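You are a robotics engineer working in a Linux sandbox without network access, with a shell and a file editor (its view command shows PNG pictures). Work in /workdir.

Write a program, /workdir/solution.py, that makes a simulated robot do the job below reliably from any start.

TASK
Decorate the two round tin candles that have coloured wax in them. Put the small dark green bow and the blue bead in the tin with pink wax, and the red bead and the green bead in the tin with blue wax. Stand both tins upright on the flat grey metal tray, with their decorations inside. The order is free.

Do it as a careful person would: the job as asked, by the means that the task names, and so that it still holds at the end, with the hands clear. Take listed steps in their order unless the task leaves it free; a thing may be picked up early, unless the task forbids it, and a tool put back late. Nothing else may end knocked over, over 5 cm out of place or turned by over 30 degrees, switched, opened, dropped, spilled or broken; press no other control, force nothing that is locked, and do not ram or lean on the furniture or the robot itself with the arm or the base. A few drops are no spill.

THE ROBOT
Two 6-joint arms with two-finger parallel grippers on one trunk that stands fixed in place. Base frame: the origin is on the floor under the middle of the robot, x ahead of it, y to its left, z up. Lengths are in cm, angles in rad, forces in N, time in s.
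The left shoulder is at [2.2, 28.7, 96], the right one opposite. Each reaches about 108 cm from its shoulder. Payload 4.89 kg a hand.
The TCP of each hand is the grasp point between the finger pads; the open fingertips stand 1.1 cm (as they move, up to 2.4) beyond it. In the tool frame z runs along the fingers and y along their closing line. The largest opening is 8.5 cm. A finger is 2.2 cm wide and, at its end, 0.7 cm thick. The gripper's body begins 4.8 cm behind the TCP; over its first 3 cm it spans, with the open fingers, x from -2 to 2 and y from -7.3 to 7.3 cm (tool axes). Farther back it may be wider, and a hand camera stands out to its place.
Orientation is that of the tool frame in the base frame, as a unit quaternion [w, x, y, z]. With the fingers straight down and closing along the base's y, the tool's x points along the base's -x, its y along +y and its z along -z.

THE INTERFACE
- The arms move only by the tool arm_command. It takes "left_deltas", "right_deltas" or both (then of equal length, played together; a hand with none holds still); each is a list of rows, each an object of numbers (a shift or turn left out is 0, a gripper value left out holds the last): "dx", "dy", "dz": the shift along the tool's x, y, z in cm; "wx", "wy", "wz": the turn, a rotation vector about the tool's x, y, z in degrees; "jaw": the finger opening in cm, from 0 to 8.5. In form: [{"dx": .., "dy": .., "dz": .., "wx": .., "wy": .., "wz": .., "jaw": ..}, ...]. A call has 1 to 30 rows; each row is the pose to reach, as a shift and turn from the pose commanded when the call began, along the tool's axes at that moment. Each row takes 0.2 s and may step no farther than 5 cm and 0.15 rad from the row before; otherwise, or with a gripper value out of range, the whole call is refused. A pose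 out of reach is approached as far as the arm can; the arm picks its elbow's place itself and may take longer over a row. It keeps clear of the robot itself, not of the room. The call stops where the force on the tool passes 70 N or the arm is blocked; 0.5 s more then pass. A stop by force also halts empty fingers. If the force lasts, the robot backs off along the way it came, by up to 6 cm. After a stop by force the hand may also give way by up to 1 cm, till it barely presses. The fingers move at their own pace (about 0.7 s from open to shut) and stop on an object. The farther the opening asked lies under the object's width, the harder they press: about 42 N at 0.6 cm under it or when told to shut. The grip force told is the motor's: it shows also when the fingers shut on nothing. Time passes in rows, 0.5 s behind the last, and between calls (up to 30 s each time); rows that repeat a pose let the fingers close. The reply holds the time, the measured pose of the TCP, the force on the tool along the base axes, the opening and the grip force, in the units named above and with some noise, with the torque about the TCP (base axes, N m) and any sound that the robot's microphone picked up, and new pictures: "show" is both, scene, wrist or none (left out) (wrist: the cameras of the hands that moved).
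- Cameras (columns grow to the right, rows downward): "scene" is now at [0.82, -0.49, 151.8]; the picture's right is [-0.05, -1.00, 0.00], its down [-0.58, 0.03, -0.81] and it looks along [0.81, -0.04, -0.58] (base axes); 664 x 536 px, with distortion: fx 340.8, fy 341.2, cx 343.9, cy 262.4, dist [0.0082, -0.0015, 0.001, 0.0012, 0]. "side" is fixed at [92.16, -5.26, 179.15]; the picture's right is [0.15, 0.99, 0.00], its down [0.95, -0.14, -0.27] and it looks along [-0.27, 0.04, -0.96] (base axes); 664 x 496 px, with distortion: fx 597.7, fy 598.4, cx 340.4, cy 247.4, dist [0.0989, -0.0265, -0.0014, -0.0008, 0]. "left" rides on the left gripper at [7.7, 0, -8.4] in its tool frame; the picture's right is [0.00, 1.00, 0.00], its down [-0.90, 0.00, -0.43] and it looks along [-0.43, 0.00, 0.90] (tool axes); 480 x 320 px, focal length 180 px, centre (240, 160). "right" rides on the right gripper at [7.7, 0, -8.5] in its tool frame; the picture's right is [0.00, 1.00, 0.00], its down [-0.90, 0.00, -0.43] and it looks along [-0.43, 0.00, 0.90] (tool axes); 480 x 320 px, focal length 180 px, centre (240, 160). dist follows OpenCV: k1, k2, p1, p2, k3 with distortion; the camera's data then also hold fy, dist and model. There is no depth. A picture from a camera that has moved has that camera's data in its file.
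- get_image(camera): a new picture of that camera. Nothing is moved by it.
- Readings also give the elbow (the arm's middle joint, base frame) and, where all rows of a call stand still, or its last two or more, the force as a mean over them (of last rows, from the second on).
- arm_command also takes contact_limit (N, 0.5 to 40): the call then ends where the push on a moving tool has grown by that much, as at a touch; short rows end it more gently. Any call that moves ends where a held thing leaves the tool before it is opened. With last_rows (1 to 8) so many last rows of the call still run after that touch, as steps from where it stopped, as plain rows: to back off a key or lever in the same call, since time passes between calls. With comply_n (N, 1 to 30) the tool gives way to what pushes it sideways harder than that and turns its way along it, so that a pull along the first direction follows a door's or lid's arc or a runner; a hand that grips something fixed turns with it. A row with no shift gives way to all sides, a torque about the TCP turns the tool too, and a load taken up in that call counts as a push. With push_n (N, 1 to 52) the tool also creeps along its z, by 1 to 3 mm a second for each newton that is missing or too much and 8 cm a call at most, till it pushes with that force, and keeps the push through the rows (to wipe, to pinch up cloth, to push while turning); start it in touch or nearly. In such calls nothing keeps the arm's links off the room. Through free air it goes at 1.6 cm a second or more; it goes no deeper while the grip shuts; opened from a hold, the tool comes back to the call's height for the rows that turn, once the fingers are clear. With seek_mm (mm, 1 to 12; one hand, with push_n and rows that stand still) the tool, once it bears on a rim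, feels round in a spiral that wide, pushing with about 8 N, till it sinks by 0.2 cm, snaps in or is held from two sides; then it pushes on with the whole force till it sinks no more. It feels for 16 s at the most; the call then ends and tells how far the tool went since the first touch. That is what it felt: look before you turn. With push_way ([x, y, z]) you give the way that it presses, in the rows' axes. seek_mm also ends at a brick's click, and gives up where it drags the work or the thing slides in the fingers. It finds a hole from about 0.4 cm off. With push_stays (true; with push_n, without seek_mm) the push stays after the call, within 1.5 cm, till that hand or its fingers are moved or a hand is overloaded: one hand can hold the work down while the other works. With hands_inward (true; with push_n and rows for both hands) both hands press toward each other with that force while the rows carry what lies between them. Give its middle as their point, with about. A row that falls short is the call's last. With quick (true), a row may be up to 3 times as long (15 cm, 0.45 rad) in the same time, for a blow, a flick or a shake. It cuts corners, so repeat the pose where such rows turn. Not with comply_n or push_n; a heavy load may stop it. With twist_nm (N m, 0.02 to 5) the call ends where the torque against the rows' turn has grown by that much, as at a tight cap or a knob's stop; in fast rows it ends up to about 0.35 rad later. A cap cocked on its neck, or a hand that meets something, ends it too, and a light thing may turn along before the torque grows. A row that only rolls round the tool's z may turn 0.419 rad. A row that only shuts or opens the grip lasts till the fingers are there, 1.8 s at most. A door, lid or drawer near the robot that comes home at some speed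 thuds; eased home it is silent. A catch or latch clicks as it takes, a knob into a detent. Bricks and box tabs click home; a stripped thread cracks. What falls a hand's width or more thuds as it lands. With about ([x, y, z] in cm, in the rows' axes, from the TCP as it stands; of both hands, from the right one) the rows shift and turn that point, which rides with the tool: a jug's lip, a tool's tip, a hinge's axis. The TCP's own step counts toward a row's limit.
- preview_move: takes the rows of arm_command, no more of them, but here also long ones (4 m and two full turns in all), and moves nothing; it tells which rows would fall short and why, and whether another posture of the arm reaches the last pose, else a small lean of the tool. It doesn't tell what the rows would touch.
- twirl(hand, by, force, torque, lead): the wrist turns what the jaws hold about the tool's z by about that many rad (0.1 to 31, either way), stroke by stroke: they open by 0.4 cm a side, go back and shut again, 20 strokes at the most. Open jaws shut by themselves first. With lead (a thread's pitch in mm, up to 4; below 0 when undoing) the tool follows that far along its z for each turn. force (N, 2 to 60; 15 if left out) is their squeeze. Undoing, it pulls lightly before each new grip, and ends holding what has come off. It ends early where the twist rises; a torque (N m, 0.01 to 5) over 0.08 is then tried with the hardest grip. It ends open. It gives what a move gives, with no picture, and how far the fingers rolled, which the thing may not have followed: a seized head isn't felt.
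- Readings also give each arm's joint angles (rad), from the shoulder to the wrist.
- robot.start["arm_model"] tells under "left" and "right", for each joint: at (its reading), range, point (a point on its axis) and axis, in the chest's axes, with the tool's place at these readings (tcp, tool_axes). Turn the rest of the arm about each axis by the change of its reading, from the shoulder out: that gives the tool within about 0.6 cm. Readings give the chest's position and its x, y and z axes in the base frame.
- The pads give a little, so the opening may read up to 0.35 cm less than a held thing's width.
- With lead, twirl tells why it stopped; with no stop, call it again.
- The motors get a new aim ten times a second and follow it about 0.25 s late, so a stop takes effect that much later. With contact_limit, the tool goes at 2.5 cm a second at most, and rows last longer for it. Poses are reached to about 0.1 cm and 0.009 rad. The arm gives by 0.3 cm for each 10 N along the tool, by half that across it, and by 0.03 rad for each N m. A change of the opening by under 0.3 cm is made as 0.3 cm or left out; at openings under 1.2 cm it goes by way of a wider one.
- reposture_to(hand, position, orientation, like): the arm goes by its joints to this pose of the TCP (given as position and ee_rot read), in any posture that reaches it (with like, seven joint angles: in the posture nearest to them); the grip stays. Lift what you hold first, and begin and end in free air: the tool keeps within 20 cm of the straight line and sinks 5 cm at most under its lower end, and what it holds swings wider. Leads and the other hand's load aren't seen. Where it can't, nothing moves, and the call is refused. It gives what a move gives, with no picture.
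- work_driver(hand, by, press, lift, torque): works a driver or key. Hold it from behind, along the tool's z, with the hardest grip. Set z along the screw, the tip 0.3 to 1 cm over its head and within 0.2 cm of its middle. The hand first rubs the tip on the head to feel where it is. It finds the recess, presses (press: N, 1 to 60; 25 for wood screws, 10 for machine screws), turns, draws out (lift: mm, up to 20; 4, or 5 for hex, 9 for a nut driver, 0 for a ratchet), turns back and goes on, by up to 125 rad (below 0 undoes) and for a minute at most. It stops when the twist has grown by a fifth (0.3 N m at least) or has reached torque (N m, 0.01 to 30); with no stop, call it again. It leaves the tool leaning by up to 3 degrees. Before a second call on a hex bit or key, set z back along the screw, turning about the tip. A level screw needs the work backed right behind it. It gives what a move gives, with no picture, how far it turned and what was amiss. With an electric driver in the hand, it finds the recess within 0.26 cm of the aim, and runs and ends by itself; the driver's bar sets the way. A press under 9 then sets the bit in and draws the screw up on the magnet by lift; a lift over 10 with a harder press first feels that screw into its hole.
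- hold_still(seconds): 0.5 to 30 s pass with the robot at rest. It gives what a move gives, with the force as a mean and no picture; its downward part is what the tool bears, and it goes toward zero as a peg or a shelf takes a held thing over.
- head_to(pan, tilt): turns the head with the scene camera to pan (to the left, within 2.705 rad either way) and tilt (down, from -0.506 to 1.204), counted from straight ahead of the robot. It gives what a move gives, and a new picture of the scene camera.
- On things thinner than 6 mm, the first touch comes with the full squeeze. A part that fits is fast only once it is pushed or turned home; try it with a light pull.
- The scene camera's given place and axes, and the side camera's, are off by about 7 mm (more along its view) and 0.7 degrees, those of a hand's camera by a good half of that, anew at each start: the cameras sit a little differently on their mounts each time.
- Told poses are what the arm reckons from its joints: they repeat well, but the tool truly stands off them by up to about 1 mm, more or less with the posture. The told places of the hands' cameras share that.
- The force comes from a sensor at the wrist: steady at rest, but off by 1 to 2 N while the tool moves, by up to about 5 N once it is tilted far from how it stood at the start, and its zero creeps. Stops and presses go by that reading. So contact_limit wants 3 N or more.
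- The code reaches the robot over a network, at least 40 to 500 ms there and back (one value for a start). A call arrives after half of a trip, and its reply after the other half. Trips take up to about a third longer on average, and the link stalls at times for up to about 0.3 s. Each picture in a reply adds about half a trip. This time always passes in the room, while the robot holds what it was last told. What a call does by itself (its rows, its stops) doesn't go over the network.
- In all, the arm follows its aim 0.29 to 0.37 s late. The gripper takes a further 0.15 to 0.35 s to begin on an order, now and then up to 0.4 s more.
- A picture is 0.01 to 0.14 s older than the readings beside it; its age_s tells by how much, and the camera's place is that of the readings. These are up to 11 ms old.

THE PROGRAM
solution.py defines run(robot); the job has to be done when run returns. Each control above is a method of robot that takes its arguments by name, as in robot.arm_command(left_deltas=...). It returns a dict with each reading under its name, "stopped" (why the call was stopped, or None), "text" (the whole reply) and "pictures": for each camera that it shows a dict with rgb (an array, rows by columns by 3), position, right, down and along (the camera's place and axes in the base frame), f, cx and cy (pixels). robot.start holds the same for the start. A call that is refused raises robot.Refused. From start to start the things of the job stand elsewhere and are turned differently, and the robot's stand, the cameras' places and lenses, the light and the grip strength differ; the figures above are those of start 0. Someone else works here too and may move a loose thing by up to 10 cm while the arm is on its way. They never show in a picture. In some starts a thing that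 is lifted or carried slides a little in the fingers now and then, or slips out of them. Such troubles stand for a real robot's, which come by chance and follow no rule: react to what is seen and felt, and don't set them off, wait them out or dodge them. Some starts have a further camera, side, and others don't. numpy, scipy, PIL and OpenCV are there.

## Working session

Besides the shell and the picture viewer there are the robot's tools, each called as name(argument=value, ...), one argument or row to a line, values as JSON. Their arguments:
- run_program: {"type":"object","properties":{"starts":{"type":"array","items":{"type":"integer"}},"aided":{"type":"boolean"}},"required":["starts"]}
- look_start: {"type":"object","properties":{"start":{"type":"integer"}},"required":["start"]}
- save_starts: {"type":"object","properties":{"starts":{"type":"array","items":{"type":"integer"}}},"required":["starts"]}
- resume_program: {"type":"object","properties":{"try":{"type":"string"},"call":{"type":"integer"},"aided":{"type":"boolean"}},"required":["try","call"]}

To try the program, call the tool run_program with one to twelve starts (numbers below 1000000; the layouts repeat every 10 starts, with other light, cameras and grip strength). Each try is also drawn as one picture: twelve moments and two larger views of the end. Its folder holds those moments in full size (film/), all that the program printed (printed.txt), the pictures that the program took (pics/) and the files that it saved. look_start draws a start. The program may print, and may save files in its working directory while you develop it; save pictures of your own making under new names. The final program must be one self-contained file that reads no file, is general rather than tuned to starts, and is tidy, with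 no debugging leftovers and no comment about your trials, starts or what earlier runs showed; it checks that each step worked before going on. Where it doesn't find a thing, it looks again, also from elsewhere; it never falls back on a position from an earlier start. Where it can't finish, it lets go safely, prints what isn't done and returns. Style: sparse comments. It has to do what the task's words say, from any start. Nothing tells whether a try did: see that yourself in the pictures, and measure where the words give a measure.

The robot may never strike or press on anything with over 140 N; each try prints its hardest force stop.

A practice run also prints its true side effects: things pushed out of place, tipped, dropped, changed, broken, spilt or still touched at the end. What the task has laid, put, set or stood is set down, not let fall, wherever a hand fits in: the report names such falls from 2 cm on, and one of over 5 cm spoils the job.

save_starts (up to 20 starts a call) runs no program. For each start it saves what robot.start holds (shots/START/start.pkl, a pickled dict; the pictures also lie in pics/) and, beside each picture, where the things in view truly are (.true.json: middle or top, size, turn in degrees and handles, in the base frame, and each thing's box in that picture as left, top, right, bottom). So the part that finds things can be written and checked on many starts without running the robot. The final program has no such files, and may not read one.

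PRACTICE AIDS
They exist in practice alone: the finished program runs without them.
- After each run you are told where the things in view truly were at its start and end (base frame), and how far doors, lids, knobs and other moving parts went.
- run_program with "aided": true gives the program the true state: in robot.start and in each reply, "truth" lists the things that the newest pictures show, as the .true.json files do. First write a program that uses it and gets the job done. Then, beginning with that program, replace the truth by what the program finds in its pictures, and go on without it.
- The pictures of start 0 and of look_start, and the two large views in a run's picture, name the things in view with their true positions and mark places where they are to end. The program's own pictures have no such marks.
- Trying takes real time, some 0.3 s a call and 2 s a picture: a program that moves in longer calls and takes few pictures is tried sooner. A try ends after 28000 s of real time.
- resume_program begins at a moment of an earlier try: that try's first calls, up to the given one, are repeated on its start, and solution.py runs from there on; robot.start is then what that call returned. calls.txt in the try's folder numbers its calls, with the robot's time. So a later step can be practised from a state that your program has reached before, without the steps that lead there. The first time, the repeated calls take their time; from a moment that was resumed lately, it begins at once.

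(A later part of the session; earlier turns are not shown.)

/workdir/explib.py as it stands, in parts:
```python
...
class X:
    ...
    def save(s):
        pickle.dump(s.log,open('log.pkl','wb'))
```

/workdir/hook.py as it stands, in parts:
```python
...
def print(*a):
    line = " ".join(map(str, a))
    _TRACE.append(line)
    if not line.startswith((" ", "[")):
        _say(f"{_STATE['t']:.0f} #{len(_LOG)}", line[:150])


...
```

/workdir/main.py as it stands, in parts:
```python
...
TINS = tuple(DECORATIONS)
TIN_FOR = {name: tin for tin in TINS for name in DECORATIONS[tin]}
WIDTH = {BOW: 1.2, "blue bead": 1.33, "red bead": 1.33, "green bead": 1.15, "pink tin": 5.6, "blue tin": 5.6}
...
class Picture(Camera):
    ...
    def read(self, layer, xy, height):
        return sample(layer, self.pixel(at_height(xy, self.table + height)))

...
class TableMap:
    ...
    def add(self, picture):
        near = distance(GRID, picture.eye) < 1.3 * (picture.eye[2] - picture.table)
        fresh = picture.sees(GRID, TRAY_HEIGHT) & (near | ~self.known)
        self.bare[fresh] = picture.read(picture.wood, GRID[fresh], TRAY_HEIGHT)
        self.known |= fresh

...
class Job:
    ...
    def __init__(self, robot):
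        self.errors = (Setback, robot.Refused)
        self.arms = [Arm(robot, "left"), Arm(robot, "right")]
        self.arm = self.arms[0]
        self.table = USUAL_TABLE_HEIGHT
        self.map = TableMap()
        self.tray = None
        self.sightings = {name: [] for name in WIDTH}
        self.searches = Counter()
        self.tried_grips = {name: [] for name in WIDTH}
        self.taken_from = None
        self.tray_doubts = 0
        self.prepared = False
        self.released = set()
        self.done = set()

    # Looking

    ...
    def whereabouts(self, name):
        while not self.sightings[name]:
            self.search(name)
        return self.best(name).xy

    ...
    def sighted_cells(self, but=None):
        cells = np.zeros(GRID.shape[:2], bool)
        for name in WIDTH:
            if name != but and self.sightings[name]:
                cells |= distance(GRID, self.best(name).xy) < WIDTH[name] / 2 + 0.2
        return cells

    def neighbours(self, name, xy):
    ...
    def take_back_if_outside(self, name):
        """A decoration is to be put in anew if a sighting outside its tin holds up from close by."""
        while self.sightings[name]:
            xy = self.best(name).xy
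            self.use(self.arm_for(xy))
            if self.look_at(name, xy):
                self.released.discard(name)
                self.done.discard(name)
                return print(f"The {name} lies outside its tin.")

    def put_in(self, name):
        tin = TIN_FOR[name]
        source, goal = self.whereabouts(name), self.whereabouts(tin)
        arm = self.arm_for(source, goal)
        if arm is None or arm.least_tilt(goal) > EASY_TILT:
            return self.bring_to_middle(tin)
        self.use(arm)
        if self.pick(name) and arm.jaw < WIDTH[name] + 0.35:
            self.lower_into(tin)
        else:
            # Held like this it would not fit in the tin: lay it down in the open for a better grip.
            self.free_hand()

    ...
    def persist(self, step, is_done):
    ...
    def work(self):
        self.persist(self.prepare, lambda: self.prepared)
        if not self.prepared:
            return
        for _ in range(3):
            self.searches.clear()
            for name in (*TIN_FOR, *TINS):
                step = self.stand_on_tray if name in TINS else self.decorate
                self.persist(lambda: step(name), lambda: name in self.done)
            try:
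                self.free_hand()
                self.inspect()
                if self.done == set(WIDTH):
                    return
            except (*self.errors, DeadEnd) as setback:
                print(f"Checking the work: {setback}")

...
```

run_program(
  starts=[1000,1001,1002,1003,1004,1005,1006,1007,1008,1009],
)

```text
start 1000: the program ran to its end; ended at 535 s after 267 calls; force stops 0; side effects: none; picture: runs/039_start1000/film.png
truly, at the start (base frame, cm): green resin bow middle [66.3, -9.6, 75.2], turned 121.0 degrees; candle tin middle [90.2, 1.7, 76.3], turned 45.0 degrees; blue glass bead middle [73.8, -14.9, 75.7], turned 53.0 degrees; cooling tray middle [73.5, 31.2, 75.6], turned -63.0 degrees; red glass bead middle [71.2, 5.5, 75.7], turned 115.0 degrees; candle tin middle [82.3, -33.3, 76.3], turned 172.0 degrees; green glass bead middle [85.4, -22.4, 75.6], turned -16.0 degrees; cream glass bead middle [78.0, -25.0, 75.5], turned -90.0 degrees
truly, at the end (base frame, cm): green resin bow middle [70.0, 29.1, 76.6], turned -5.0 degrees; candle tin middle [69.0, 29.1, 76.7], turned 57.0 degrees; blue glass bead middle [67.6, 29.3, 76.5], turned 101.0 degrees; cooling tray middle [73.5, 31.2, 75.6], turned -63.0 degrees; red glass bead middle [77.0, 32.5, 76.4], turned 78.0 degrees; candle tin middle [77.6, 33.5, 76.7], turned -150.0 degrees; green glass bead middle [78.3, 32.1, 76.3], turned 47.0 degrees
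truly, parts that move: kitchen scale tare button slides from 0 (shut) to 2 (open) mm: -0 at the start, -0 to -0 on the way, -0 at the end; orange socket button slides from 0 (shut) to 3 (open) mm: -0 at the start, -0 to -0 on the way, -0 at the end; red socket button slides from 0 (shut) to 3 (open) mm: -0 at the start, -0 to -0 on the way, -0 at the end; green socket button slides from 0 (shut) to 3 (open) mm: -0 at the start, -0 to -0 on the way, -0 at the end; hot plate dial turns from 0 (shut) to 243 (open) degrees: 0 at the start, 0 to 0 on the way, 0 at the end; yellow socket button slides from 0 (shut) to 3 (open) mm: -0 at the start, -0 to -0 on the way, -0 at the end; blue socket button slides from 0 (shut) to 3 (open) mm: -0 at the start, -0 to -0 on the way, -0 at the end
Trying again: the bow slipped out of the fingers
Trying again: the bow is not where it was expected
Done: both tins stand on the tray with their decorations inside.

start 1001: the program ran to its end; ended at 450 s after 227 calls; force stops 0; side effects: none; picture: runs/039_start1001/film.png
truly, at the start (base frame, cm): green resin bow middle [89.9, 16.2, 75.2], turned 41.0 degrees; candle tin middle [77.6, -6.7, 76.3], turned 34.0 degrees; blue glass bead middle [69.7, -19.5, 75.7], turned -127.0 degrees; cooling tray middle [71.2, 32.9, 75.6], turned 168.0 degrees; red glass bead middle [63.1, 2.7, 75.7], turned 25.0 degrees; candle tin middle [83.9, -29.1, 76.3], turned -151.0 degrees; green glass bead middle [72.0, -13.6, 75.6], turned -42.0 degrees; cream glass bead middle [73.0, -25.0, 75.5], turned -90.0 degrees; hot plate dial middle [97.5, -47.1, 77.8], turned to 0.0 degrees (shut 0.0, open 243.0); steel stirring spoon middle [102.8, -43.9, 85.8], turned 28.0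 degrees
truly, at the end (base frame, cm): green resin bow middle [73.1, 37.8, 76.5], turned 19.0 degrees; candle tin middle [71.9, 37.7, 76.7], turned 66.0 degrees; blue glass bead middle [70.5, 37.4, 76.5], turned -70.0 degrees; cooling tray middle [71.2, 32.9, 75.6], turned 168.0 degrees; red glass bead middle [69.1, 28.4, 76.5], turned 64.0 degrees; candle tin middle [69.8, 28.3, 76.7], turned -107.0 degrees; green glass bead middle [70.4, 29.1, 76.4], turned 8.0 degrees
truly, parts that move: hot plate dial turns from 0 (shut) to 243 (open) degrees: 0 at the start, 0 to 0 on the way, 0 at the end; kitchen scale tare button slides from 0 (shut) to 2 (open) mm: -0 at the start, -0 to -0 on the way, -0 at the end; orange socket button slides from 0 (shut) to 3 (open) mm: -0 at the start, -0 to -0 on the way, -0 at the end; red socket button slides from 0 (shut) to 3 (open) mm: -0 at the start, -0 to -0 on the way, -0 at the end; green socket button slides from 0 (shut) to 3 (open) mm: -0 at the start, -0 to -0 on the way, -0 at the end; blue socket button slides from 0 (shut) to 3 (open) mm: -0 at the start, -0 to -0 on the way, -0 at the end; yellow socket button slides from 0 (shut) to 3 (open) mm: -0 at the start, -0 to -0 on the way, -0 at the end; glue gun trigger turns from 0 (shut) to 20 (open) degrees: -0 at the start, -0 to -0 on the way, -0 at the end
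Done: both tins stand on the tray with their decorations inside.

start 1002: the program ran to its end; ended at 420 s after 203 calls; force stops 0; side effects: none; picture: runs/039_start1002/film.png
truly, at the start (base frame, cm): green resin bow middle [87.8, 0.3, 75.2], turned 154.0 degrees; candle tin middle [79.2, 2.2, 76.3], turned 128.0 degrees; blue glass bead middle [64.0, 1.6, 75.7], turned 124.0 degrees; cooling tray middle [70.6, 22.0, 75.6], turned 125.0 degrees; red glass bead middle [63.7, -9.9, 75.7], turned 124.0 degrees; candle tin middle [94.6, -22.8, 76.3], turned -6.0 degrees; green glass bead middle [73.4, -7.4, 75.6], turned 80.0 degrees; cream glass bead middle [73.0, -25.0, 75.5], turned -90.0 degrees; kitchen scale tare button middle [88.9, 27.5, 76.9], slid to -0.0 (shut 0.0, open 0.2)
truly, at the end (base frame, cm): green resin bow middle [75.0, 25.7, 76.0], turned -152.0 degrees; candle tin middle [74.7, 24.6, 76.7], turned 145.0 degrees; blue glass bead middle [73.9, 24.1, 76.5], turned 143.0 degrees; cooling tray middle [70.6, 22.0, 75.6], turned 125.0 degrees; red glass bead middle [65.6, 18.5, 76.5], turned 127.0 degrees; candle tin middle [66.5, 19.5, 76.7], turned 26.0 degrees; green glass bead middle [67.1, 20.1, 76.4], turned 108.0 degrees
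truly, parts that move: kitchen scale tare button slides from 0 (shut) to 2 (open) mm: -0 at the start, -0 to -0 on the way, -0 at the end; orange socket button slides from 0 (shut) to 3 (open) mm: -0 at the start, -0 to -0 on the way, -0 at the end; red socket button slides from 0 (shut) to 3 (open) mm: -0 at the start, -0 to -0 on the way, -0 at the end; green socket button slides from 0 (shut) to 3 (open) mm: -0 at the start, -0 to -0 on the way, -0 at the end; hot plate dial turns from 0 (shut) to 243 (open) degrees: 0 at the start, 0 to 0 on the way, 0 at the end; blue socket button slides from 0 (shut) to 3 (open) mm: -0 at the start, -0 to -0 on the way, -0 at the end; yellow socket button slides from 0 (shut) to 3 (open) mm: -0 at the start, -0 to -0 on the way, -0 at the end
Done: both tins stand on the tray with their decorations inside.

start 1003: the program ran to its end; ended at 386 s after 203 calls; force stops 0; side effects: none; picture: runs/039_start1003/film.png
truly, at the start (base frame, cm): green resin bow middle [87.1, 12.2, 75.2], turned 177.0 degrees; candle tin middle [86.4, -7.3, 76.3], turned -25.0 degrees; blue glass bead middle [61.9, -16.8, 75.7], turned -9.0 degrees; cooling tray middle [74.3, 19.9, 75.6], turned -165.0 degrees; red glass bead middle [77.1, -34.2, 75.7], turned 43.0 degrees; candle tin middle [75.9, -12.0, 76.3], turned -22.0 degrees; green glass bead middle [71.5, -19.9, 75.6], turned -64.0 degrees; cream glass bead middle [73.0, -25.0, 75.5], turned -90.0 degrees
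truly, at the end (base frame, cm): green resin bow middle [73.7, 23.3, 76.0], turned -154.0 degrees; candle tin middle [73.1, 24.3, 76.7], turned -3.0 degrees; blue glass bead middle [74.0, 24.9, 76.5], turned 12.0 degrees; cooling tray middle [74.3, 19.9, 75.6], turned -165.0 degrees; red glass bead middle [74.8, 14.9, 76.5], turned 72.0 degrees; candle tin middle [75.6, 15.1, 76.7], turned -4.0 degrees; green glass bead middle [76.5, 15.8, 76.4], turned 33.0 degrees
truly, parts that move: kitchen scale tare button slides from 0 (shut) to 2 (open) mm: -0 at the start, -0 to -0 on the way, -0 at the end; orange socket button slides from 0 (shut) to 3 (open) mm: -0 at the start, -0 to -0 on the way, -0 at the end; red socket button slides from 0 (shut) to 3 (open) mm: -0 at the start, -0 to -0 on the way, -0 at the end; green socket button slides from 0 (shut) to 3 (open) mm: -0 at the start, -0 to -0 on the way, -0 at the end; yellow socket button slides from 0 (shut) to 3 (open) mm: -0 at the start, -0 to -0 on the way, -0 at the end; hot plate dial turns from 0 (shut) to 243 (open) degrees: 0 at the start, 0 to 0 on the way, 0 at the end; blue socket button slides from 0 (shut) to 3 (open) mm: -0 at the start, -0 to -0 on the way, -0 at the end
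Done: both tins stand on the tray with their decorations inside.

start 1004: the program ran to its end; ended at 989 s after 495 calls; force stops 0; side effects: none; picture: runs/039_start1004/film.png
truly, at the start (base frame, cm): green resin bow middle [78.7, -20.6, 75.2], turned -42.0 degrees; candle tin middle [91.7, -3.9, 76.3], turned -155.0 degrees; blue glass bead middle [87.6, -28.3, 75.7], turned 11.0 degrees; cooling tray middle [75.3, 8.6, 75.6], turned 156.0 degrees; red glass bead middle [67.9, -27.3, 75.7], turned 166.0 degrees; candle tin middle [89.3, -18.6, 76.3], turned -127.0 degrees; green glass bead middle [80.5, -9.8, 75.6], turned 64.0 degrees; cream glass bead middle [78.0, -30.0, 75.5], turned -90.0 degrees
truly, at the end (base frame, cm): green resin bow middle [78.1, 13.2, 76.3], turned 158.0 degrees; candle tin middle [77.1, 12.8, 76.7], turned -147.0 degrees; blue glass bead middle [76.0, 11.9, 76.4], turned -101.0 degrees; cooling tray middle [75.3, 8.6, 75.6], turned 156.0 degrees; red glass bead middle [72.1, 4.4, 76.5], turned -64.0 degrees; candle tin middle [73.3, 4.1, 76.7], turned -109.0 degrees; green glass bead middle [74.2, 4.4, 76.4], turned 80.0 degrees
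truly, parts that move: kitchen scale tare button slides from 0 (shut) to 2 (open) mm: -0 at the start, -0 to -0 on the way, -0 at the end; green socket button slides from 0 (shut) to 3 (open) mm: -0 at the start, -0 to -0 on the way, -0 at the end; orange socket button slides from 0 (shut) to 3 (open) mm: -0 at the start, -0 to -0 on the way, -0 at the end; hot plate dial turns from 0 (shut) to 243 (open) degrees: 0 at the start, 0 to 0 on the way, 0 at the end; red socket button slides from 0 (shut) to 3 (open) mm: -0 at the start, -0 to -0 on the way, -0 at the end; blue socket button slides from 0 (shut) to 3 (open) mm: -0 at the start, -0 to -0 on the way, -0 at the end; yellow socket button slides from 0 (shut) to 3 (open) mm: -0 at the start, -0 to -0 on the way, -0 at the end
Going on: the bow is nowhere to be seen
Going on: the bow is nowhere to be seen
Going on: the bow is nowhere to be seen
Not done: the bow has not been seen in the pink tin.

start 1005: the program ran to its end; ended at 473 s after 217 calls; force stops 0; side effects: none; picture: runs/039_start1005/film.png
truly, at the start (base frame, cm): green resin bow middle [81.3, -7.7, 75.2], turned -109.0 degrees; candle tin middle [77.2, 9.6, 76.3], turned -91.0 degrees; blue glass bead middle [81.2, 2.8, 75.7], turned 148.0 degrees; cooling tray middle [77.4, 34.7, 75.6], turned -68.0 degrees; red glass bead middle [74.3, -33.9, 75.7], turned -44.0 degrees; candle tin middle [87.1, -22.9, 76.3], turned 161.0 degrees; green glass bead middle [72.7, -14.4, 75.6], turned -2.0 degrees; cream glass bead middle [78.0, -25.0, 75.5], turned -90.0 degrees; kitchen scale tare button middle [93.9, 27.5, 76.9], slid to -0.0 (shut 0.0, open 0.2)
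truly, at the end (base frame, cm): green resin bow middle [82.5, 37.1, 76.5], turned -165.0 degrees; candle tin middle [81.8, 36.3, 76.7], turned -70.0 degrees; blue glass bead middle [81.2, 35.7, 76.4], turned 140.0 degrees; cooling tray middle [77.4, 34.7, 75.6], turned -68.0 degrees; red glass bead middle [72.0, 33.1, 76.5], turned 18.0 degrees; candle tin middle [72.8, 32.6, 76.7], turned -157.0 degrees; green glass bead middle [73.3, 33.2, 76.4], turned 38.0 degrees
truly, parts that move: kitchen scale tare button slides from 0 (shut) to 2 (open) mm: -0 at the start, -0 to -0 on the way, -0 at the end; green socket button slides from 0 (shut) to 3 (open) mm: -0 at the start, -0 to -0 on the way, -0 at the end; yellow socket button slides from 0 (shut) to 3 (open) mm: -0 at the start, -0 to -0 on the way, -0 at the end; orange socket button slides from 0 (shut) to 3 (open) mm: -0 at the start, -0 to -0 on the way, -0 at the end; red socket button slides from 0 (shut) to 3 (open) mm: -0 at the start, -0 to -0 on the way, -0 at the end; hot plate dial turns from 0 (shut) to 243 (open) degrees: 0 at the start, 0 to 0 on the way, 0 at the end; blue socket button slides from 0 (shut) to 3 (open) mm: -0 at the start, -0 to -0 on the way, -0 at the end
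Done: both tins stand on the tray with their decorations inside.

start 1006: the program ran to its end; ended at 449 s after 219 calls; force stops 0; side effects: none; picture: runs/039_start1006/film.png
truly, at the start (base frame, cm): green resin bow middle [75.6, -16.5, 75.2], turned 169.0 degrees; candle tin middle [90.6, -0.2, 76.3], turned -127.0 degrees; blue glass bead middle [69.1, -5.1, 75.7], turned -52.0 degrees; cooling tray middle [74.2, 20.6, 75.6], turned -70.0 degrees; red glass bead middle [75.8, -21.1, 75.7], turned 83.0 degrees; candle tin middle [96.2, -27.4, 76.3], turned 90.0 degrees; green glass bead middle [82.1, -13.3, 75.6], turned 98.0 degrees; cream glass bead middle [78.0, -25.0, 75.5], turned -90.0 degrees; kitchen scale tare button middle [93.9, 27.5, 76.9], slid to -0.0 (shut 0.0, open 0.2); kitchen scale middle [102.5, 33.0, 75.9], turned -90.0 degrees
truly, at the end (base frame, cm): green resin bow middle [70.5, 19.2, 76.5], turned -145.0 degrees; candle tin middle [69.6, 18.6, 76.7], turned -105.0 degrees; blue glass bead middle [68.9, 18.2, 76.5], turned -31.0 degrees; cooling tray middle [74.2, 20.6, 75.6], turned -70.0 degrees; red glass bead middle [77.8, 20.8, 76.5], turned 138.0 degrees; candle tin middle [78.7, 21.8, 76.7], turned 123.0 degrees; green glass bead middle [79.5, 22.0, 76.4], turned 114.0 degrees
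truly, parts that move: kitchen scale tare button slides from 0 (shut) to 2 (open) mm: -0 at the start, -0 to -0 on the way, -0 at the end; green socket button slides from 0 (shut) to 3 (open) mm: -0 at the start, -0 to -0 on the way, -0 at the end; yellow socket button slides from 0 (shut) to 3 (open) mm: -0 at the start, -0 to -0 on the way, -0 at the end; orange socket button slides from 0 (shut) to 3 (open) mm: -0 at the start, -0 to -0 on the way, -0 at the end; red socket button slides from 0 (shut) to 3 (open) mm: -0 at the start, -0 to -0 on the way, -0 at the end; blue socket button slides from 0 (shut) to 3 (open) mm: -0 at the start, -0 to -0 on the way, -0 at the end; hot plate dial turns from 0 (shut) to 243 (open) degrees: 0 at the start, 0 to 0 on the way, 0 at the end
Done: both tins stand on the tray with their decorations inside.

start 1007: the program ran to its end; ended at 464 s after 226 calls; force stops 0; side effects: none; picture: runs/039_start1007/film.png
truly, at the start (base frame, cm): green resin bow middle [68.8, 27.2, 75.2], turned 35.0 degrees; candle tin middle [84.2, -1.5, 76.3], turned -25.0 degrees; blue glass bead middle [80.6, -15.3, 75.7], turned -108.0 degrees; cooling tray middle [83.0, 15.0, 75.6], turned -90.0 degrees; red glass bead middle [75.7, -19.9, 75.7], turned -16.0 degrees; candle tin middle [87.5, -26.7, 76.3], turned 14.0 degrees; green glass bead middle [78.2, -28.1, 75.6], turned 57.0 degrees; cream glass bead middle [78.0, -25.0, 75.5], turned -90.0 degrees
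truly, at the end (base frame, cm): green resin bow middle [79.2, 14.9, 76.4], turned 4.0 degrees; candle tin middle [78.3, 15.5, 76.7], turned -14.0 degrees; blue glass bead middle [77.3, 15.2, 76.5], turned -94.0 degrees; cooling tray middle [83.0, 15.0, 75.6], turned -90.0 degrees; red glass bead middle [88.2, 14.1, 76.5], turned -26.0 degrees; candle tin middle [87.9, 15.4, 76.7], turned 47.0 degrees; green glass bead middle [88.9, 15.4, 76.4], turned 142.0 degrees
truly, parts that move: kitchen scale tare button slides from 0 (shut) to 2 (open) mm: -0 at the start, -0 to -0 on the way, -0 at the end; red socket button slides from 0 (shut) to 3 (open) mm: -0 at the start, -0 to -0 on the way, -0 at the end; green socket button slides from 0 (shut) to 3 (open) mm: -0 at the start, -0 to -0 on the way, -0 at the end; yellow socket button slides from 0 (shut) to 3 (open) mm: -0 at the start, -0 to -0 on the way, -0 at the end; orange socket button slides from 0 (shut) to 3 (open) mm: -0 at the start, -0 to -0 on the way, -0 at the end; blue socket button slides from 0 (shut) to 3 (open) mm: -0 at the start, -0 to -0 on the way, -0 at the end; hot plate dial turns from 0 (shut) to 243 (open) degrees: 0 at the start, 0 to 0 on the way, 0 at the end
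Done: both tins stand on the tray with their decorations inside.

start 1008: the program ran to its end; ended at 389 s after 197 calls; force stops 0; side effects: none; picture: runs/039_start1008/film.png
truly, at the start (base frame, cm): green resin bow middle [73.5, -19.5, 75.2], turned 168.0 degrees; candle tin middle [69.3, -8.4, 76.3], turned 104.0 degrees; blue glass bead middle [79.2, -0.6, 75.7], turned -41.0 degrees; cooling tray middle [77.5, 14.4, 75.6], turned -50.0 degrees; red glass bead middle [87.0, -6.0, 75.7], turned 99.0 degrees; candle tin middle [86.6, -12.5, 76.3], turned -32.0 degrees; green glass bead middle [77.6, -21.6, 75.6], turned 50.0 degrees; cream glass bead middle [78.0, -30.0, 75.5], turned -90.0 degrees; kitchen scale tare button middle [93.9, 22.5, 76.9], slid to -0.0 (shut 0.0, open 0.2)
truly, at the end (base frame, cm): green resin bow middle [81.3, 17.8, 76.4], turned -163.0 degrees; candle tin middle [81.3, 17.4, 76.7], turned 125.0 degrees; blue glass bead middle [80.7, 16.4, 76.5], turned -2.0 degrees; cooling tray middle [77.5, 14.4, 75.6], turned -50.0 degrees; red glass bead middle [73.1, 10.8, 76.5], turned 56.0 degrees; candle tin middle [73.9, 11.2, 76.7], turned -19.0 degrees; green glass bead middle [74.8, 11.5, 76.4], turned 71.0 degrees
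truly, parts that move: kitchen scale tare button slides from 0 (shut) to 2 (open) mm: -0 at the start, -0 to -0 on the way, -0 at the end; orange socket button slides from 0 (shut) to 3 (open) mm: -0 at the start, -0 to -0 on the way, -0 at the end; red socket button slides from 0 (shut) to 3 (open) mm: -0 at the start, -0 to -0 on the way, -0 at the end; green socket button slides from 0 (shut) to 3 (open) mm: -0 at the start, -0 to -0 on the way, -0 at the end; hot plate dial turns from 0 (shut) to 243 (open) degrees: 0 at the start, 0 to 0 on the way, 0 at the end; blue socket button slides from 0 (shut) to 3 (open) mm: -0 at the start, -0 to -0 on the way, -0 at the end; yellow socket button slides from 0 (shut) to 3 (open) mm: -0 at the start, -0 to -0 on the way, -0 at the end
Done: both tins stand on the tray with their decorations inside.

start 1009: the program ran to its end; ended at 523 s after 220 calls; force stops 0; side effects: none; picture: runs/039_start1009/film.png
truly, at the start (base frame, cm): green resin bow middle [71.4, -4.1, 75.2], turned 170.0 degrees; candle tin middle [87.8, -12.7, 76.3], turned -170.0 degrees; blue glass bead middle [63.8, 1.0, 75.7], turned -105.0 degrees; cooling tray middle [70.2, 29.1, 75.6], turned 161.0 degrees; red glass bead middle [70.7, -23.9, 75.7], turned 178.0 degrees; candle tin middle [75.5, 6.0, 76.3], turned 168.0 degrees; green glass bead middle [86.9, 1.5, 75.6], turned -88.0 degrees; cream glass bead middle [73.0, -20.0, 75.5], turned -90.0 degrees; kitchen scale tare button middle [88.9, 32.5, 76.9], slid to -0.0 (shut 0.0, open 0.2)
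truly, at the end (base frame, cm): green resin bow middle [71.4, 34.2, 76.4], turned -155.0 degrees; candle tin middle [71.8, 33.5, 76.7], turned -133.0 degrees; blue glass bead middle [71.2, 33.0, 76.5], turned -87.0 degrees; cooling tray middle [70.2, 29.1, 75.6], turned 161.0 degrees; red glass bead middle [67.7, 24.3, 76.5], turned -122.0 degrees; candle tin middle [68.6, 24.5, 76.7], turned -179.0 degrees; green glass bead middle [69.4, 24.6, 76.4], turned -77.0 degrees
truly, parts that move: kitchen scale tare button slides from 0 (shut) to 2 (open) mm: -0 at the start, -0 to -0 on the way, -0 at the end; red socket button slides from 0 (shut) to 3 (open) mm: -0 at the start, -0 to -0 on the way, -0 at the end; green socket button slides from 0 (shut) to 3 (open) mm: -0 at the start, -0 to -0 on the way, -0 at the end; yellow socket button slides from 0 (shut) to 3 (open) mm: -0 at the start, -0 to -0 on the way, -0 at the end; blue socket button slides from 0 (shut) to 3 (open) mm: -0 at the start, -0 to -0 on the way, -0 at the end; orange socket button slides from 0 (shut) to 3 (open) mm: -0 at the start, -0 to -0 on the way, -0 at the end; hot plate dial turns from 0 (shut) to 243 (open) degrees: 0 at the start, 0 to 0 on the way, 0 at the end
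Done: both tins stand on the tray with their decorations inside.
```

```bash
cd /workdir && cmp main.py solution.py && ls runs/039_start1004 runs/039_start1004/pics | head -130 && cat runs/039_start1004/printed.txt && head -c 1500 runs/039_start1004/calls.txt
```

```text
runs/039_start1004:
calls.txt
film
film.png
pics
printed.txt
solution.py

runs/039_start1004/pics:
000_left.json
000_left.png
000_right.json
000_right.png
000_scene.json
000_scene.png
000_side.json
000_side.png
005_left.json
005_left.png
008_left.json
008_left.png
010_left.json
010_left.png
013_left.json
013_left.png
026_right.json
026_right.png
029_right.json
029_right.png
031_right.json
031_right.png
034_right.json
034_right.png
047_right.json
047_right.png
051_right.json
051_right.png
064_right.json
064_right.png
073_right.json
073_right.png
075_right.json
075_right.png
079_right.json
079_right.png
081_right.json
081_right.png
084_right.json
084_right.png
086_right.json
086_right.png
091_left.json
091_left.png
094_left.json
094_left.png
096_left.json
096_left.png
098_left.json
098_left.png
104_right.json
104_right.png
106_right.json
106_right.png
108_right.json
108_right.png
112_right.json
112_right.png
114_right.json
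114_right.png
116_right.json
116_right.png
119_right.json
119_right.png
121_right.json
121_right.png
123_right.json
123_right.png
125_right.json
125_right.png
129_left.json
129_left.png
131_left.json
131_left.png
133_left.json
133_left.png
136_left.json
136_left.png
138_left.json
138_left.png
140_left.json
140_left.png
142_left.json
142_left.png
145_left.json
145_left.png
147_left.json
147_left.png
149_left.json
149_left.png
151_left.json
151_left.png
155_right.json
155_right.png
157_right.json
157_right.png
159_right.json
159_right.png
161_right.json
161_right.png
165_right.json
165_right.png
168_right.json
168_right.png
182_right.json
182_right.png
189_right.json
189_right.png
192_right.json
192_right.png
195_right.json
195_right.png
198_right.json
198_right.png
209_right.json
209_right.png
217_right.json
217_right.png
220_right.json
220_right.png
223_right.json
Going on: the bow is nowhere to be seen
Going on: the bow is nowhere to be seen
Going on: the bow is nowhere to be seen
Not done: the bow has not been seen in the pink tin.
1 3.8 s arm_command
2 6.6 s arm_command
3 9.7 s arm_command
4 9.9 s get_image
5 12.2 s arm_command
6 12.4 s get_image
7 14.9 s arm_command
8 15.2 s get_image
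9 17.4 s arm_command
10 17.7 s get_image
11 22.6 s arm_command
12 24.9 s arm_command
13 29.0 s arm_command
14 33.0 s arm_command
15 36.0 s arm_command
16 37.7 s arm_command
17 41.0 s arm_command
18 44.1 s arm_command
19 44.4 s get_image
20 46.6 s arm_command
21 46.9 s get_image
22 49.3 s arm_command
23 49.6 s get_image
24 51.8 s arm_command
25 52.1 s get_image
26 56.9 s arm_command
27 58.8 s arm_command
28 65.7 s arm_command
29 67.4 s arm_command
30 70.3 s arm_command
31 72.6 s arm_command
32 74.0 s arm_command
33 77.9 s arm_command
34 78.1 s get_image
35 80.7 s arm_command
36 83.6 s arm_command
37 83.9 s get_image
38 85.2 s arm_command
39 87.8 s arm_command
40 90.8 s arm_command
41 92.0 s arm_command
42 93.1 s arm_command
43 95.0 s arm_command
44 97.0 s arm_command
45 100.6 s arm_command
46 104.5 s arm_command
47 104.7 s get_image
48 107.0 s arm_command
49 112.5 s arm_command
50 114.4 s arm_command
51 116.3 s arm_command
52 118.7 s arm_command
53 119.8 s arm_command
54 120.0 s get_image
55 122.9 s arm_command
56 123.1 s get_image
57 125.3 s arm_command
58 128.6 s arm_command
59 128.9 s get_image
60 131.1 s arm_command
61 131.4 s get_image
62 133.8 s arm_command
63 134.1 s get_image
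64 136.3 s arm_command
65 136.6 s get_image
66 143.3 s arm_command
67 145.4 s arm_command
68 148.6 s arm_command
69 148.8 s get_image
70 151
```

View /workdir/runs/039_start1004/film.png

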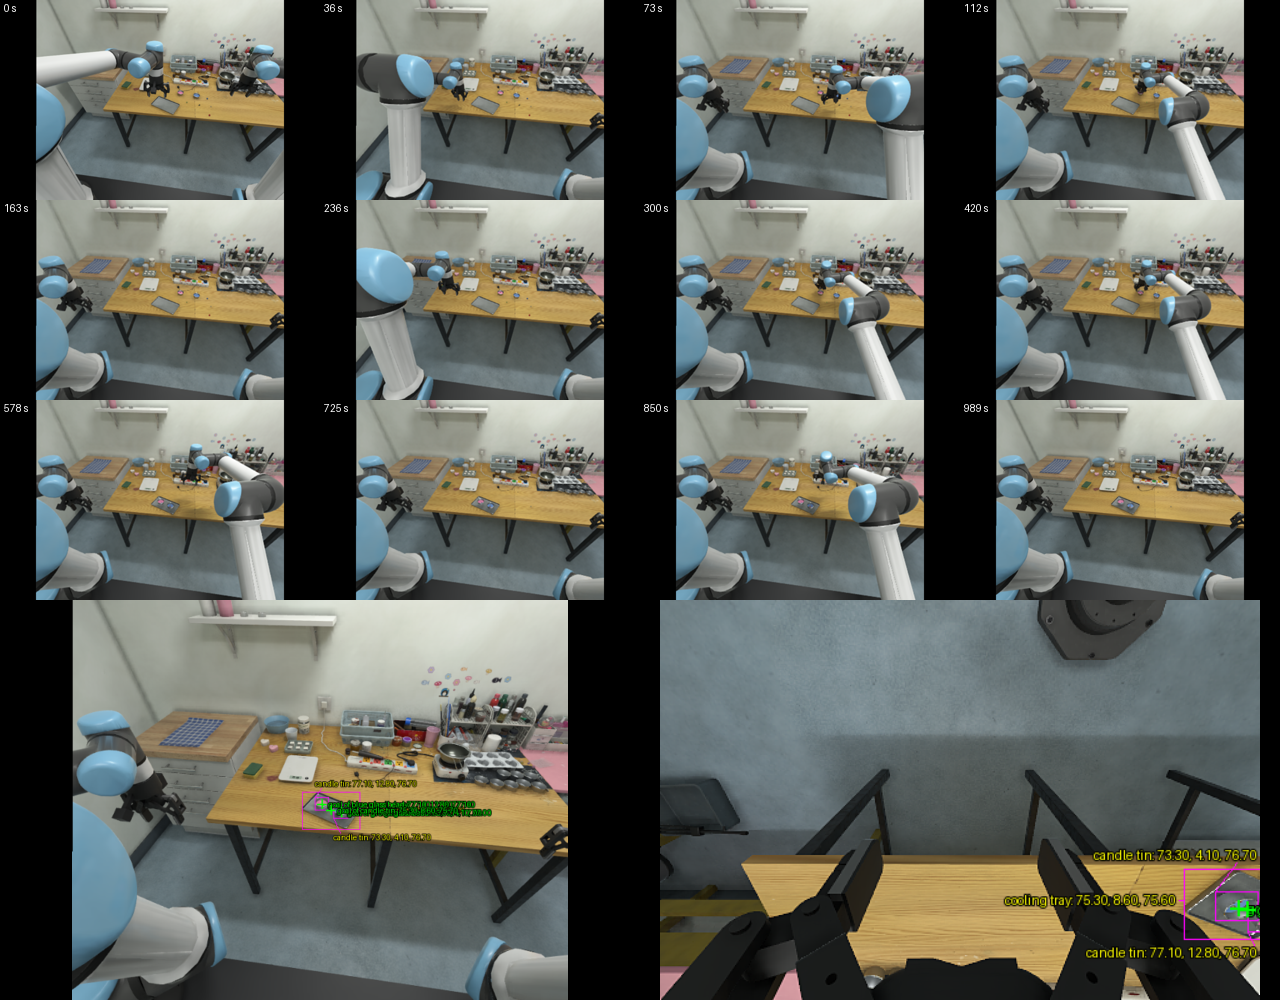

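```bash
cd /workdir && ls runs/039_start1004/pics/*.png | wc -l && cat runs/039_start1004/pics/073_right.json && python3 - <<'E'
import glob,json,numpy as np,cv2
from PIL import Image, ImageDraw
fs=sorted(glob.glob('runs/039_start1004/pics/*.png'))
out=[]
for f in fs:
    if 'scene' in f or 'side' in f: continue
    j=json.load(open(f[:-4]+'.json'))
    p=np.array(j['position'])
    if p[2]<75: p=p*100
    if p[2]<95: out.append((f,p))
print(len(out))
for f,p in out: print(f.split('/')[-1],p.round(1))
E
```

```text
179
{"position": [82.89, -6.33, 89.54], "right": [-0.2716, 0.9624, -0.0013], "down": [0.7835, 0.2219, 0.5804], "along": [0.5588, 0.1566, -0.8143], "f": 180.5, "cx": 240.0, "cy": 160.0, "age_s": 0.018}53
047_right.png [ 70.9 -21.3  91.1]
051_right.png [ 72.6 -15.6  89.4]
064_right.png [84.6 -5.7 87. ]
073_right.png [82.9 -6.3 89.5]
075_right.png [85.2 -2.5 87.8]
104_right.png [87.4 -5.9 87. ]
106_right.png [82.9 -6.4 89.6]
108_right.png [85.2 -2.4 87.5]
165_right.png [ 79.7 -28.2  91.1]
168_right.png [ 79.6 -28.2  89.4]
182_right.png [84.6 -5.8 87.1]
189_right.png [82.9 -6.3 89.6]
192_right.png [85.2 -2.5 87.8]
195_right.png [ 60.1 -27.2  91.1]
198_right.png [ 60.1 -27.5  89.5]
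209_right.png [ 84.6 -19.   89.4]
217_right.png [ 81.6 -19.5  91. ]
220_right.png [ 72.9 -11.8  91.1]
223_right.png [ 72.8 -11.6  89.4]
234_right.png [ 84.5 -19.1  89.4]
242_right.png [ 81.6 -19.5  91.1]
245_right.png [82.8 -6.6 89.8]
249_right.png [83.1 -7.2 87.7]
256_right.png [69.   8.3 87.8]
265_right.png [70.2  9.  91.1]
267_right.png [71.6 12.8 89.9]
270_right.png [ 81.6 -19.4  91.1]
273_right.png [ 81.4 -19.5  89. ]
281_right.png [66.   0.8 88.9]
290_right.png [66.1  0.8 91.1]
313_right.png [70.1  8.9 91. ]
315_right.png [71.5 12.6 90. ]
319_right.png [69.6 -6.  91.1]
321_right.png [72.8 -2.8 91. ]
324_right.png [66.2  0.8 91.1]
326_right.png [70.1  9.  91.1]
328_right.png [71.6 12.7 89.9]
366_right.png [87.6 -5.8 86.6]
370_right.png [70.3  9.1 91.1]
372_right.png [71.7 12.7 89.9]
393_right.png [87.7 -5.8 86.6]
396_right.png [70.2  9.  91. ]
398_right.png [71.7 12.8 89.9]
439_left.png [69.6 14.4 91.1]
441_left.png [73.  11.8 91.1]
444_left.png [66.2  6.5 91. ]
446_left.png [69.8 14.4 91.1]
448_left.png [73.3 11.7 91.2]
485_right.png [70.   8.9 91. ]
487_right.png [71.6 12.5 90. ]
543_right.png [70.2  9.2 91.1]
545_right.png [71.7 12.8 89.9]
548_right.png [66.2  1.  91. ]
```

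```bash
cd /workdir && cat > crop.py <<'E'
import sys,json,numpy as np,cv2
from PIL import Image, ImageDraw
def crop(f,xyz,half=4.0,size=300):
    j=json.load(open(f[:-4]+'.json')); im=np.array(Image.open(f).convert('RGB'))
    d=np.array(xyz)-np.array(j['position']); R=np.array([j['right'],j['down'],j['along']]); l=R@d
    u=j['cx']+j['f']*l[0]/l[2]; v=j['cy']+j['f']*l[1]/l[2]; r=half*j['f']/l[2]
    s=size/(2*r); M=np.array([[s,0,-(u-r)*s],[0,s,-(v-r)*s]])
    o=Image.fromarray(cv2.warpAffine(im,M,(size,size),flags=cv2.INTER_CUBIC))
    ImageDraw.Draw(o).text((3,3),f.split('/')[-1],fill=(255,255,0)); return o
def mont(ims,cols=4,out='v/a.png'):
    s=ims[0].size[0]; rows=(len(ims)+cols-1)//cols
    m=Image.new('RGB',(cols*s,rows*s))
    for i,im in enumerate(ims): m.paste(im,((i%cols)*s,(i//cols)*s))
    m.save(out)
E
python3 - <<'E'
from crop import *
d='runs/039_start1004/pics/'
a=[crop(d+n+'.png',(91.7,-3.9,76.6)) for n in ('064_right','073_right','075_right','106_right','108_right','189_right','192_right','245_right')]
a+=[crop(d+n+'.png',(77.1,12.8,77)) for n in ('265_right','267_right','439_left','441_left')]
mont(a)
E
```

```text
(no output)
```

View /workdir/v/a.png

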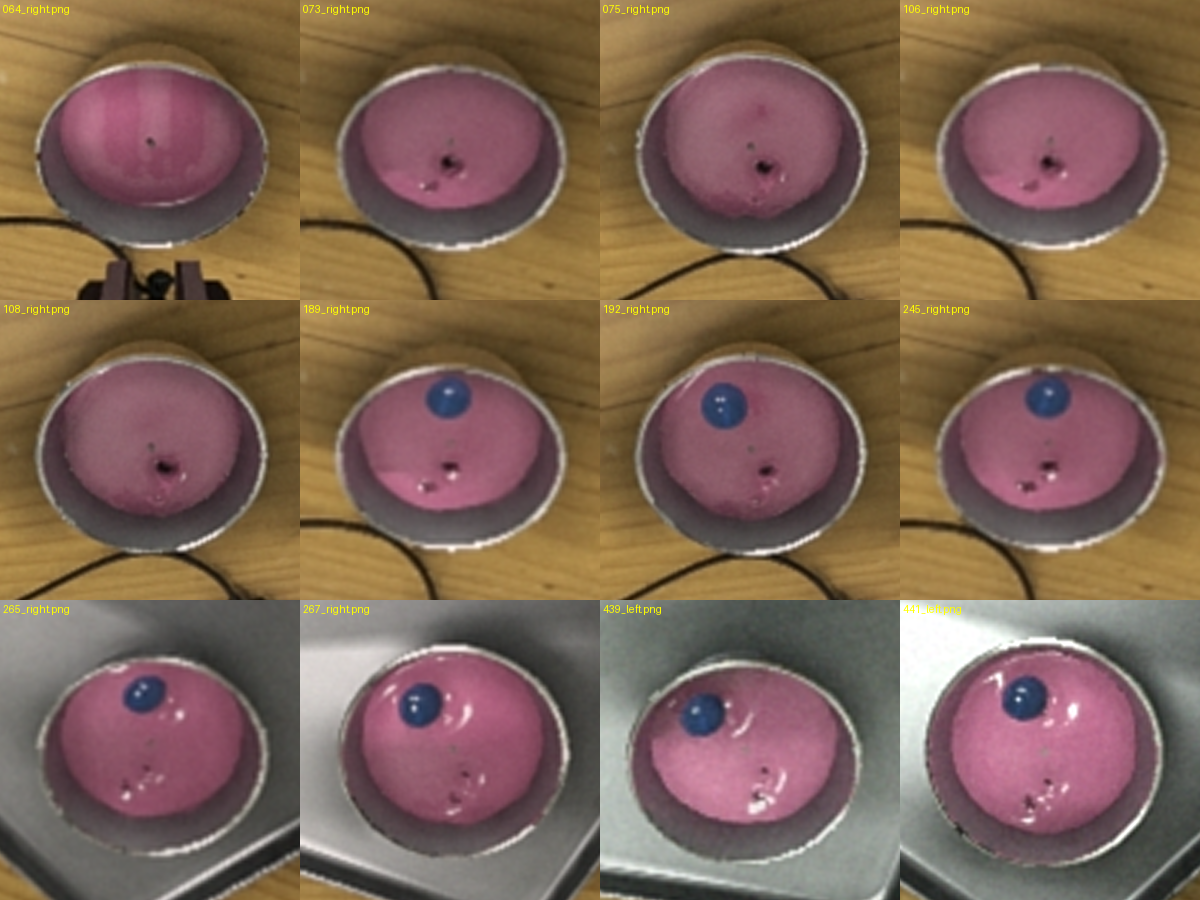

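```bash
cd /workdir && python3 - <<'E'
import glob,json
from PIL import Image, ImageDraw
fs=[f for f in sorted(glob.glob('runs/039_start1000/pics/*.png')) if 'scene' not in f and 'side' not in f]
fs=fs[10:22]
m=Image.new('RGB',(4*480,3*320))
for i,f in enumerate(fs):
    im=Image.open(f).convert('RGB'); j=json.load(open(f[:-4]+'.json'))
    ImageDraw.Draw(im).text((3,3),f.split('/')[-1]+' '+str(j['position']),fill=(255,255,0))
    m.paste(im,((i%4)*480,(i//4)*320))
m.resize((1440,720)).save('v/a.png')
E
```

```text
(no output)
```

View /workdir/v/a.png

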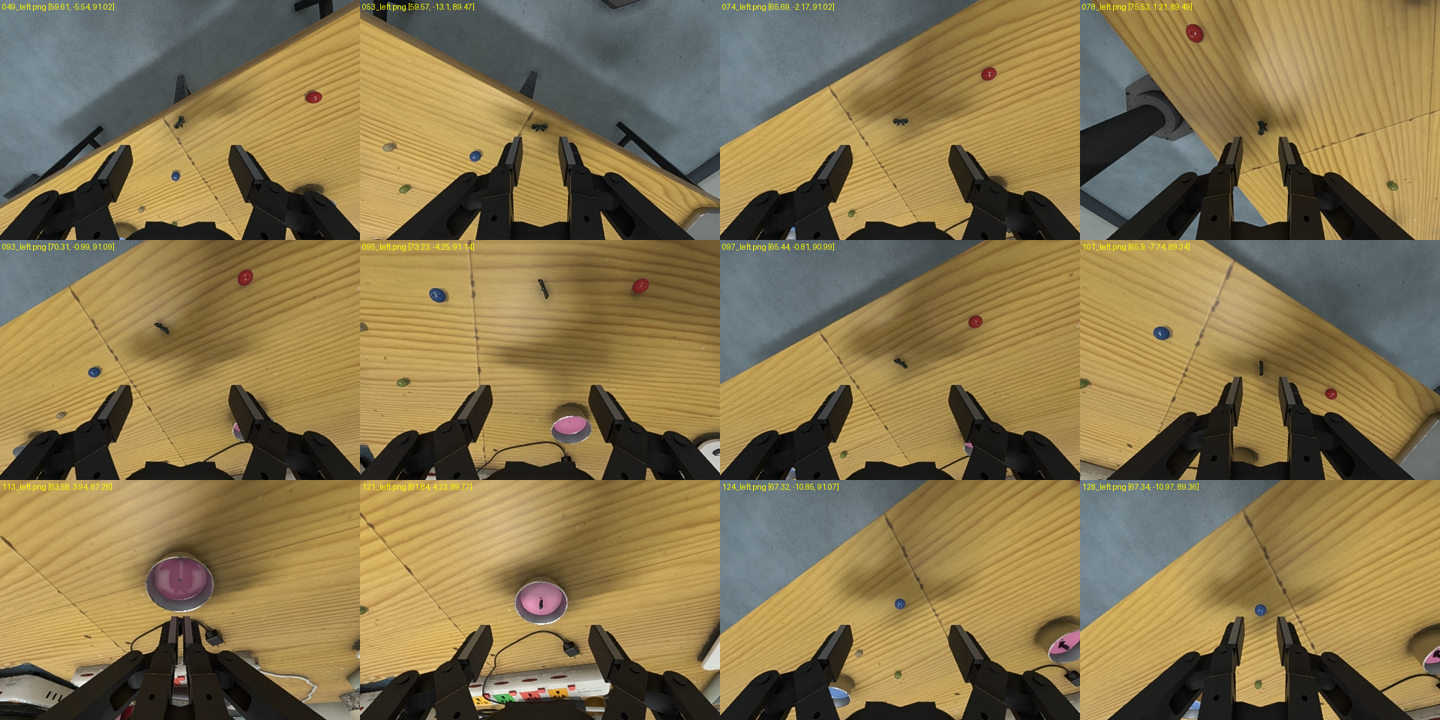

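```bash
cd /workdir && python3 - <<'E'
s=open('main.py').read()
def rep(old,new):
    global s
    assert s.count(old)==1,old
    s=s.replace(old,new)
rep("""        self.released = set()
        self.done = set()
""","""        self.released = set()
        self.hidden = set()
        self.done = set()
""")
rep("""                self.released.discard(name)
                self.done.discard(name)
                return print(f"The {name} lies outside its tin.")
""","""                for names in (self.released, self.hidden, self.done):
                    names.discard(name)
                return print(f"The {name} lies outside its tin.")
""")
rep("""        else:
            self.whereabouts(name)
            self.take_back_if_outside(name)
""","""        else:
            try:
                self.whereabouts(name)
            except DeadEnd:
                self.hidden.add(name)
            self.take_back_if_outside(name)
""")
rep("""                self.persist(lambda: step(name), lambda: name in self.done)
""","""                self.persist(lambda: step(name), lambda: name in self.done | self.hidden)
""")
rep("""                if self.done == set(WIDTH):
                    return
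            except""","""                if self.done | self.hidden == set(WIDTH):
                    return
            except""")
rep("""        for name in WIDTH:
            if name not in self.done:
                place = "on the tray" if name in TINS else f"in the {TIN_FOR[name]}"
                print(f"Not done: the {name} has not been seen {place}.")
""","""        for name in self.hidden - self.done:
            print(f"Not confirmed: the {name} was let go at the {TIN_FOR[name]} and shows nowhere; it may lie under the wax.")
        for name in set(WIDTH) - self.done - self.hidden:
            place = "on the tray" if name in TINS else f"in the {TIN_FOR[name]}"
            print(f"Not done: the {name} has not been seen {place}.")
""")
open('main.py','w').write(s)
E
python3 -c "import ast;ast.parse(open('/workdir/main.py').read())" && diff main_v6.py main.py; cp main.py solution.py; sed -n 50,56p runs/039_start1004/calls.txt
```

```text
483a484
>         self.hidden = set()
883,884c884,885
<                 self.released.discard(name)
<                 self.done.discard(name)
---
>                 for names in (self.released, self.hidden, self.done):
>                     names.discard(name)
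906c907,910
<             self.whereabouts(name)
---
>             try:
>                 self.whereabouts(name)
>             except DeadEnd:
>                 self.hidden.add(name)
967c971
<                 self.persist(lambda: step(name), lambda: name in self.done)
---
>                 self.persist(lambda: step(name), lambda: name in self.done | self.hidden)
971c975
<                 if self.done == set(WIDTH):
---
>                 if self.done | self.hidden == set(WIDTH):
983,986c987,991
<         for name in WIDTH:
<             if name not in self.done:
<                 place = "on the tray" if name in TINS else f"in the {TIN_FOR[name]}"
<                 print(f"Not done: the {name} has not been seen {place}.")
---
>         for name in self.hidden - self.done:
>             print(f"Not confirmed: the {name} was let go at the {TIN_FOR[name]} and shows nowhere; it may lie under the wax.")
>         for name in set(WIDTH) - self.done - self.hidden:
>             place = "on the tray" if name in TINS else f"in the {TIN_FOR[name]}"
>             print(f"Not done: the {name} has not been seen {place}.")
50 114.4 s arm_command
51 116.3 s arm_command
52 118.7 s arm_command
53 119.8 s arm_command
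54 120.0 s get_image
55 122.9 s arm_command
56 123.1 s get_image
```

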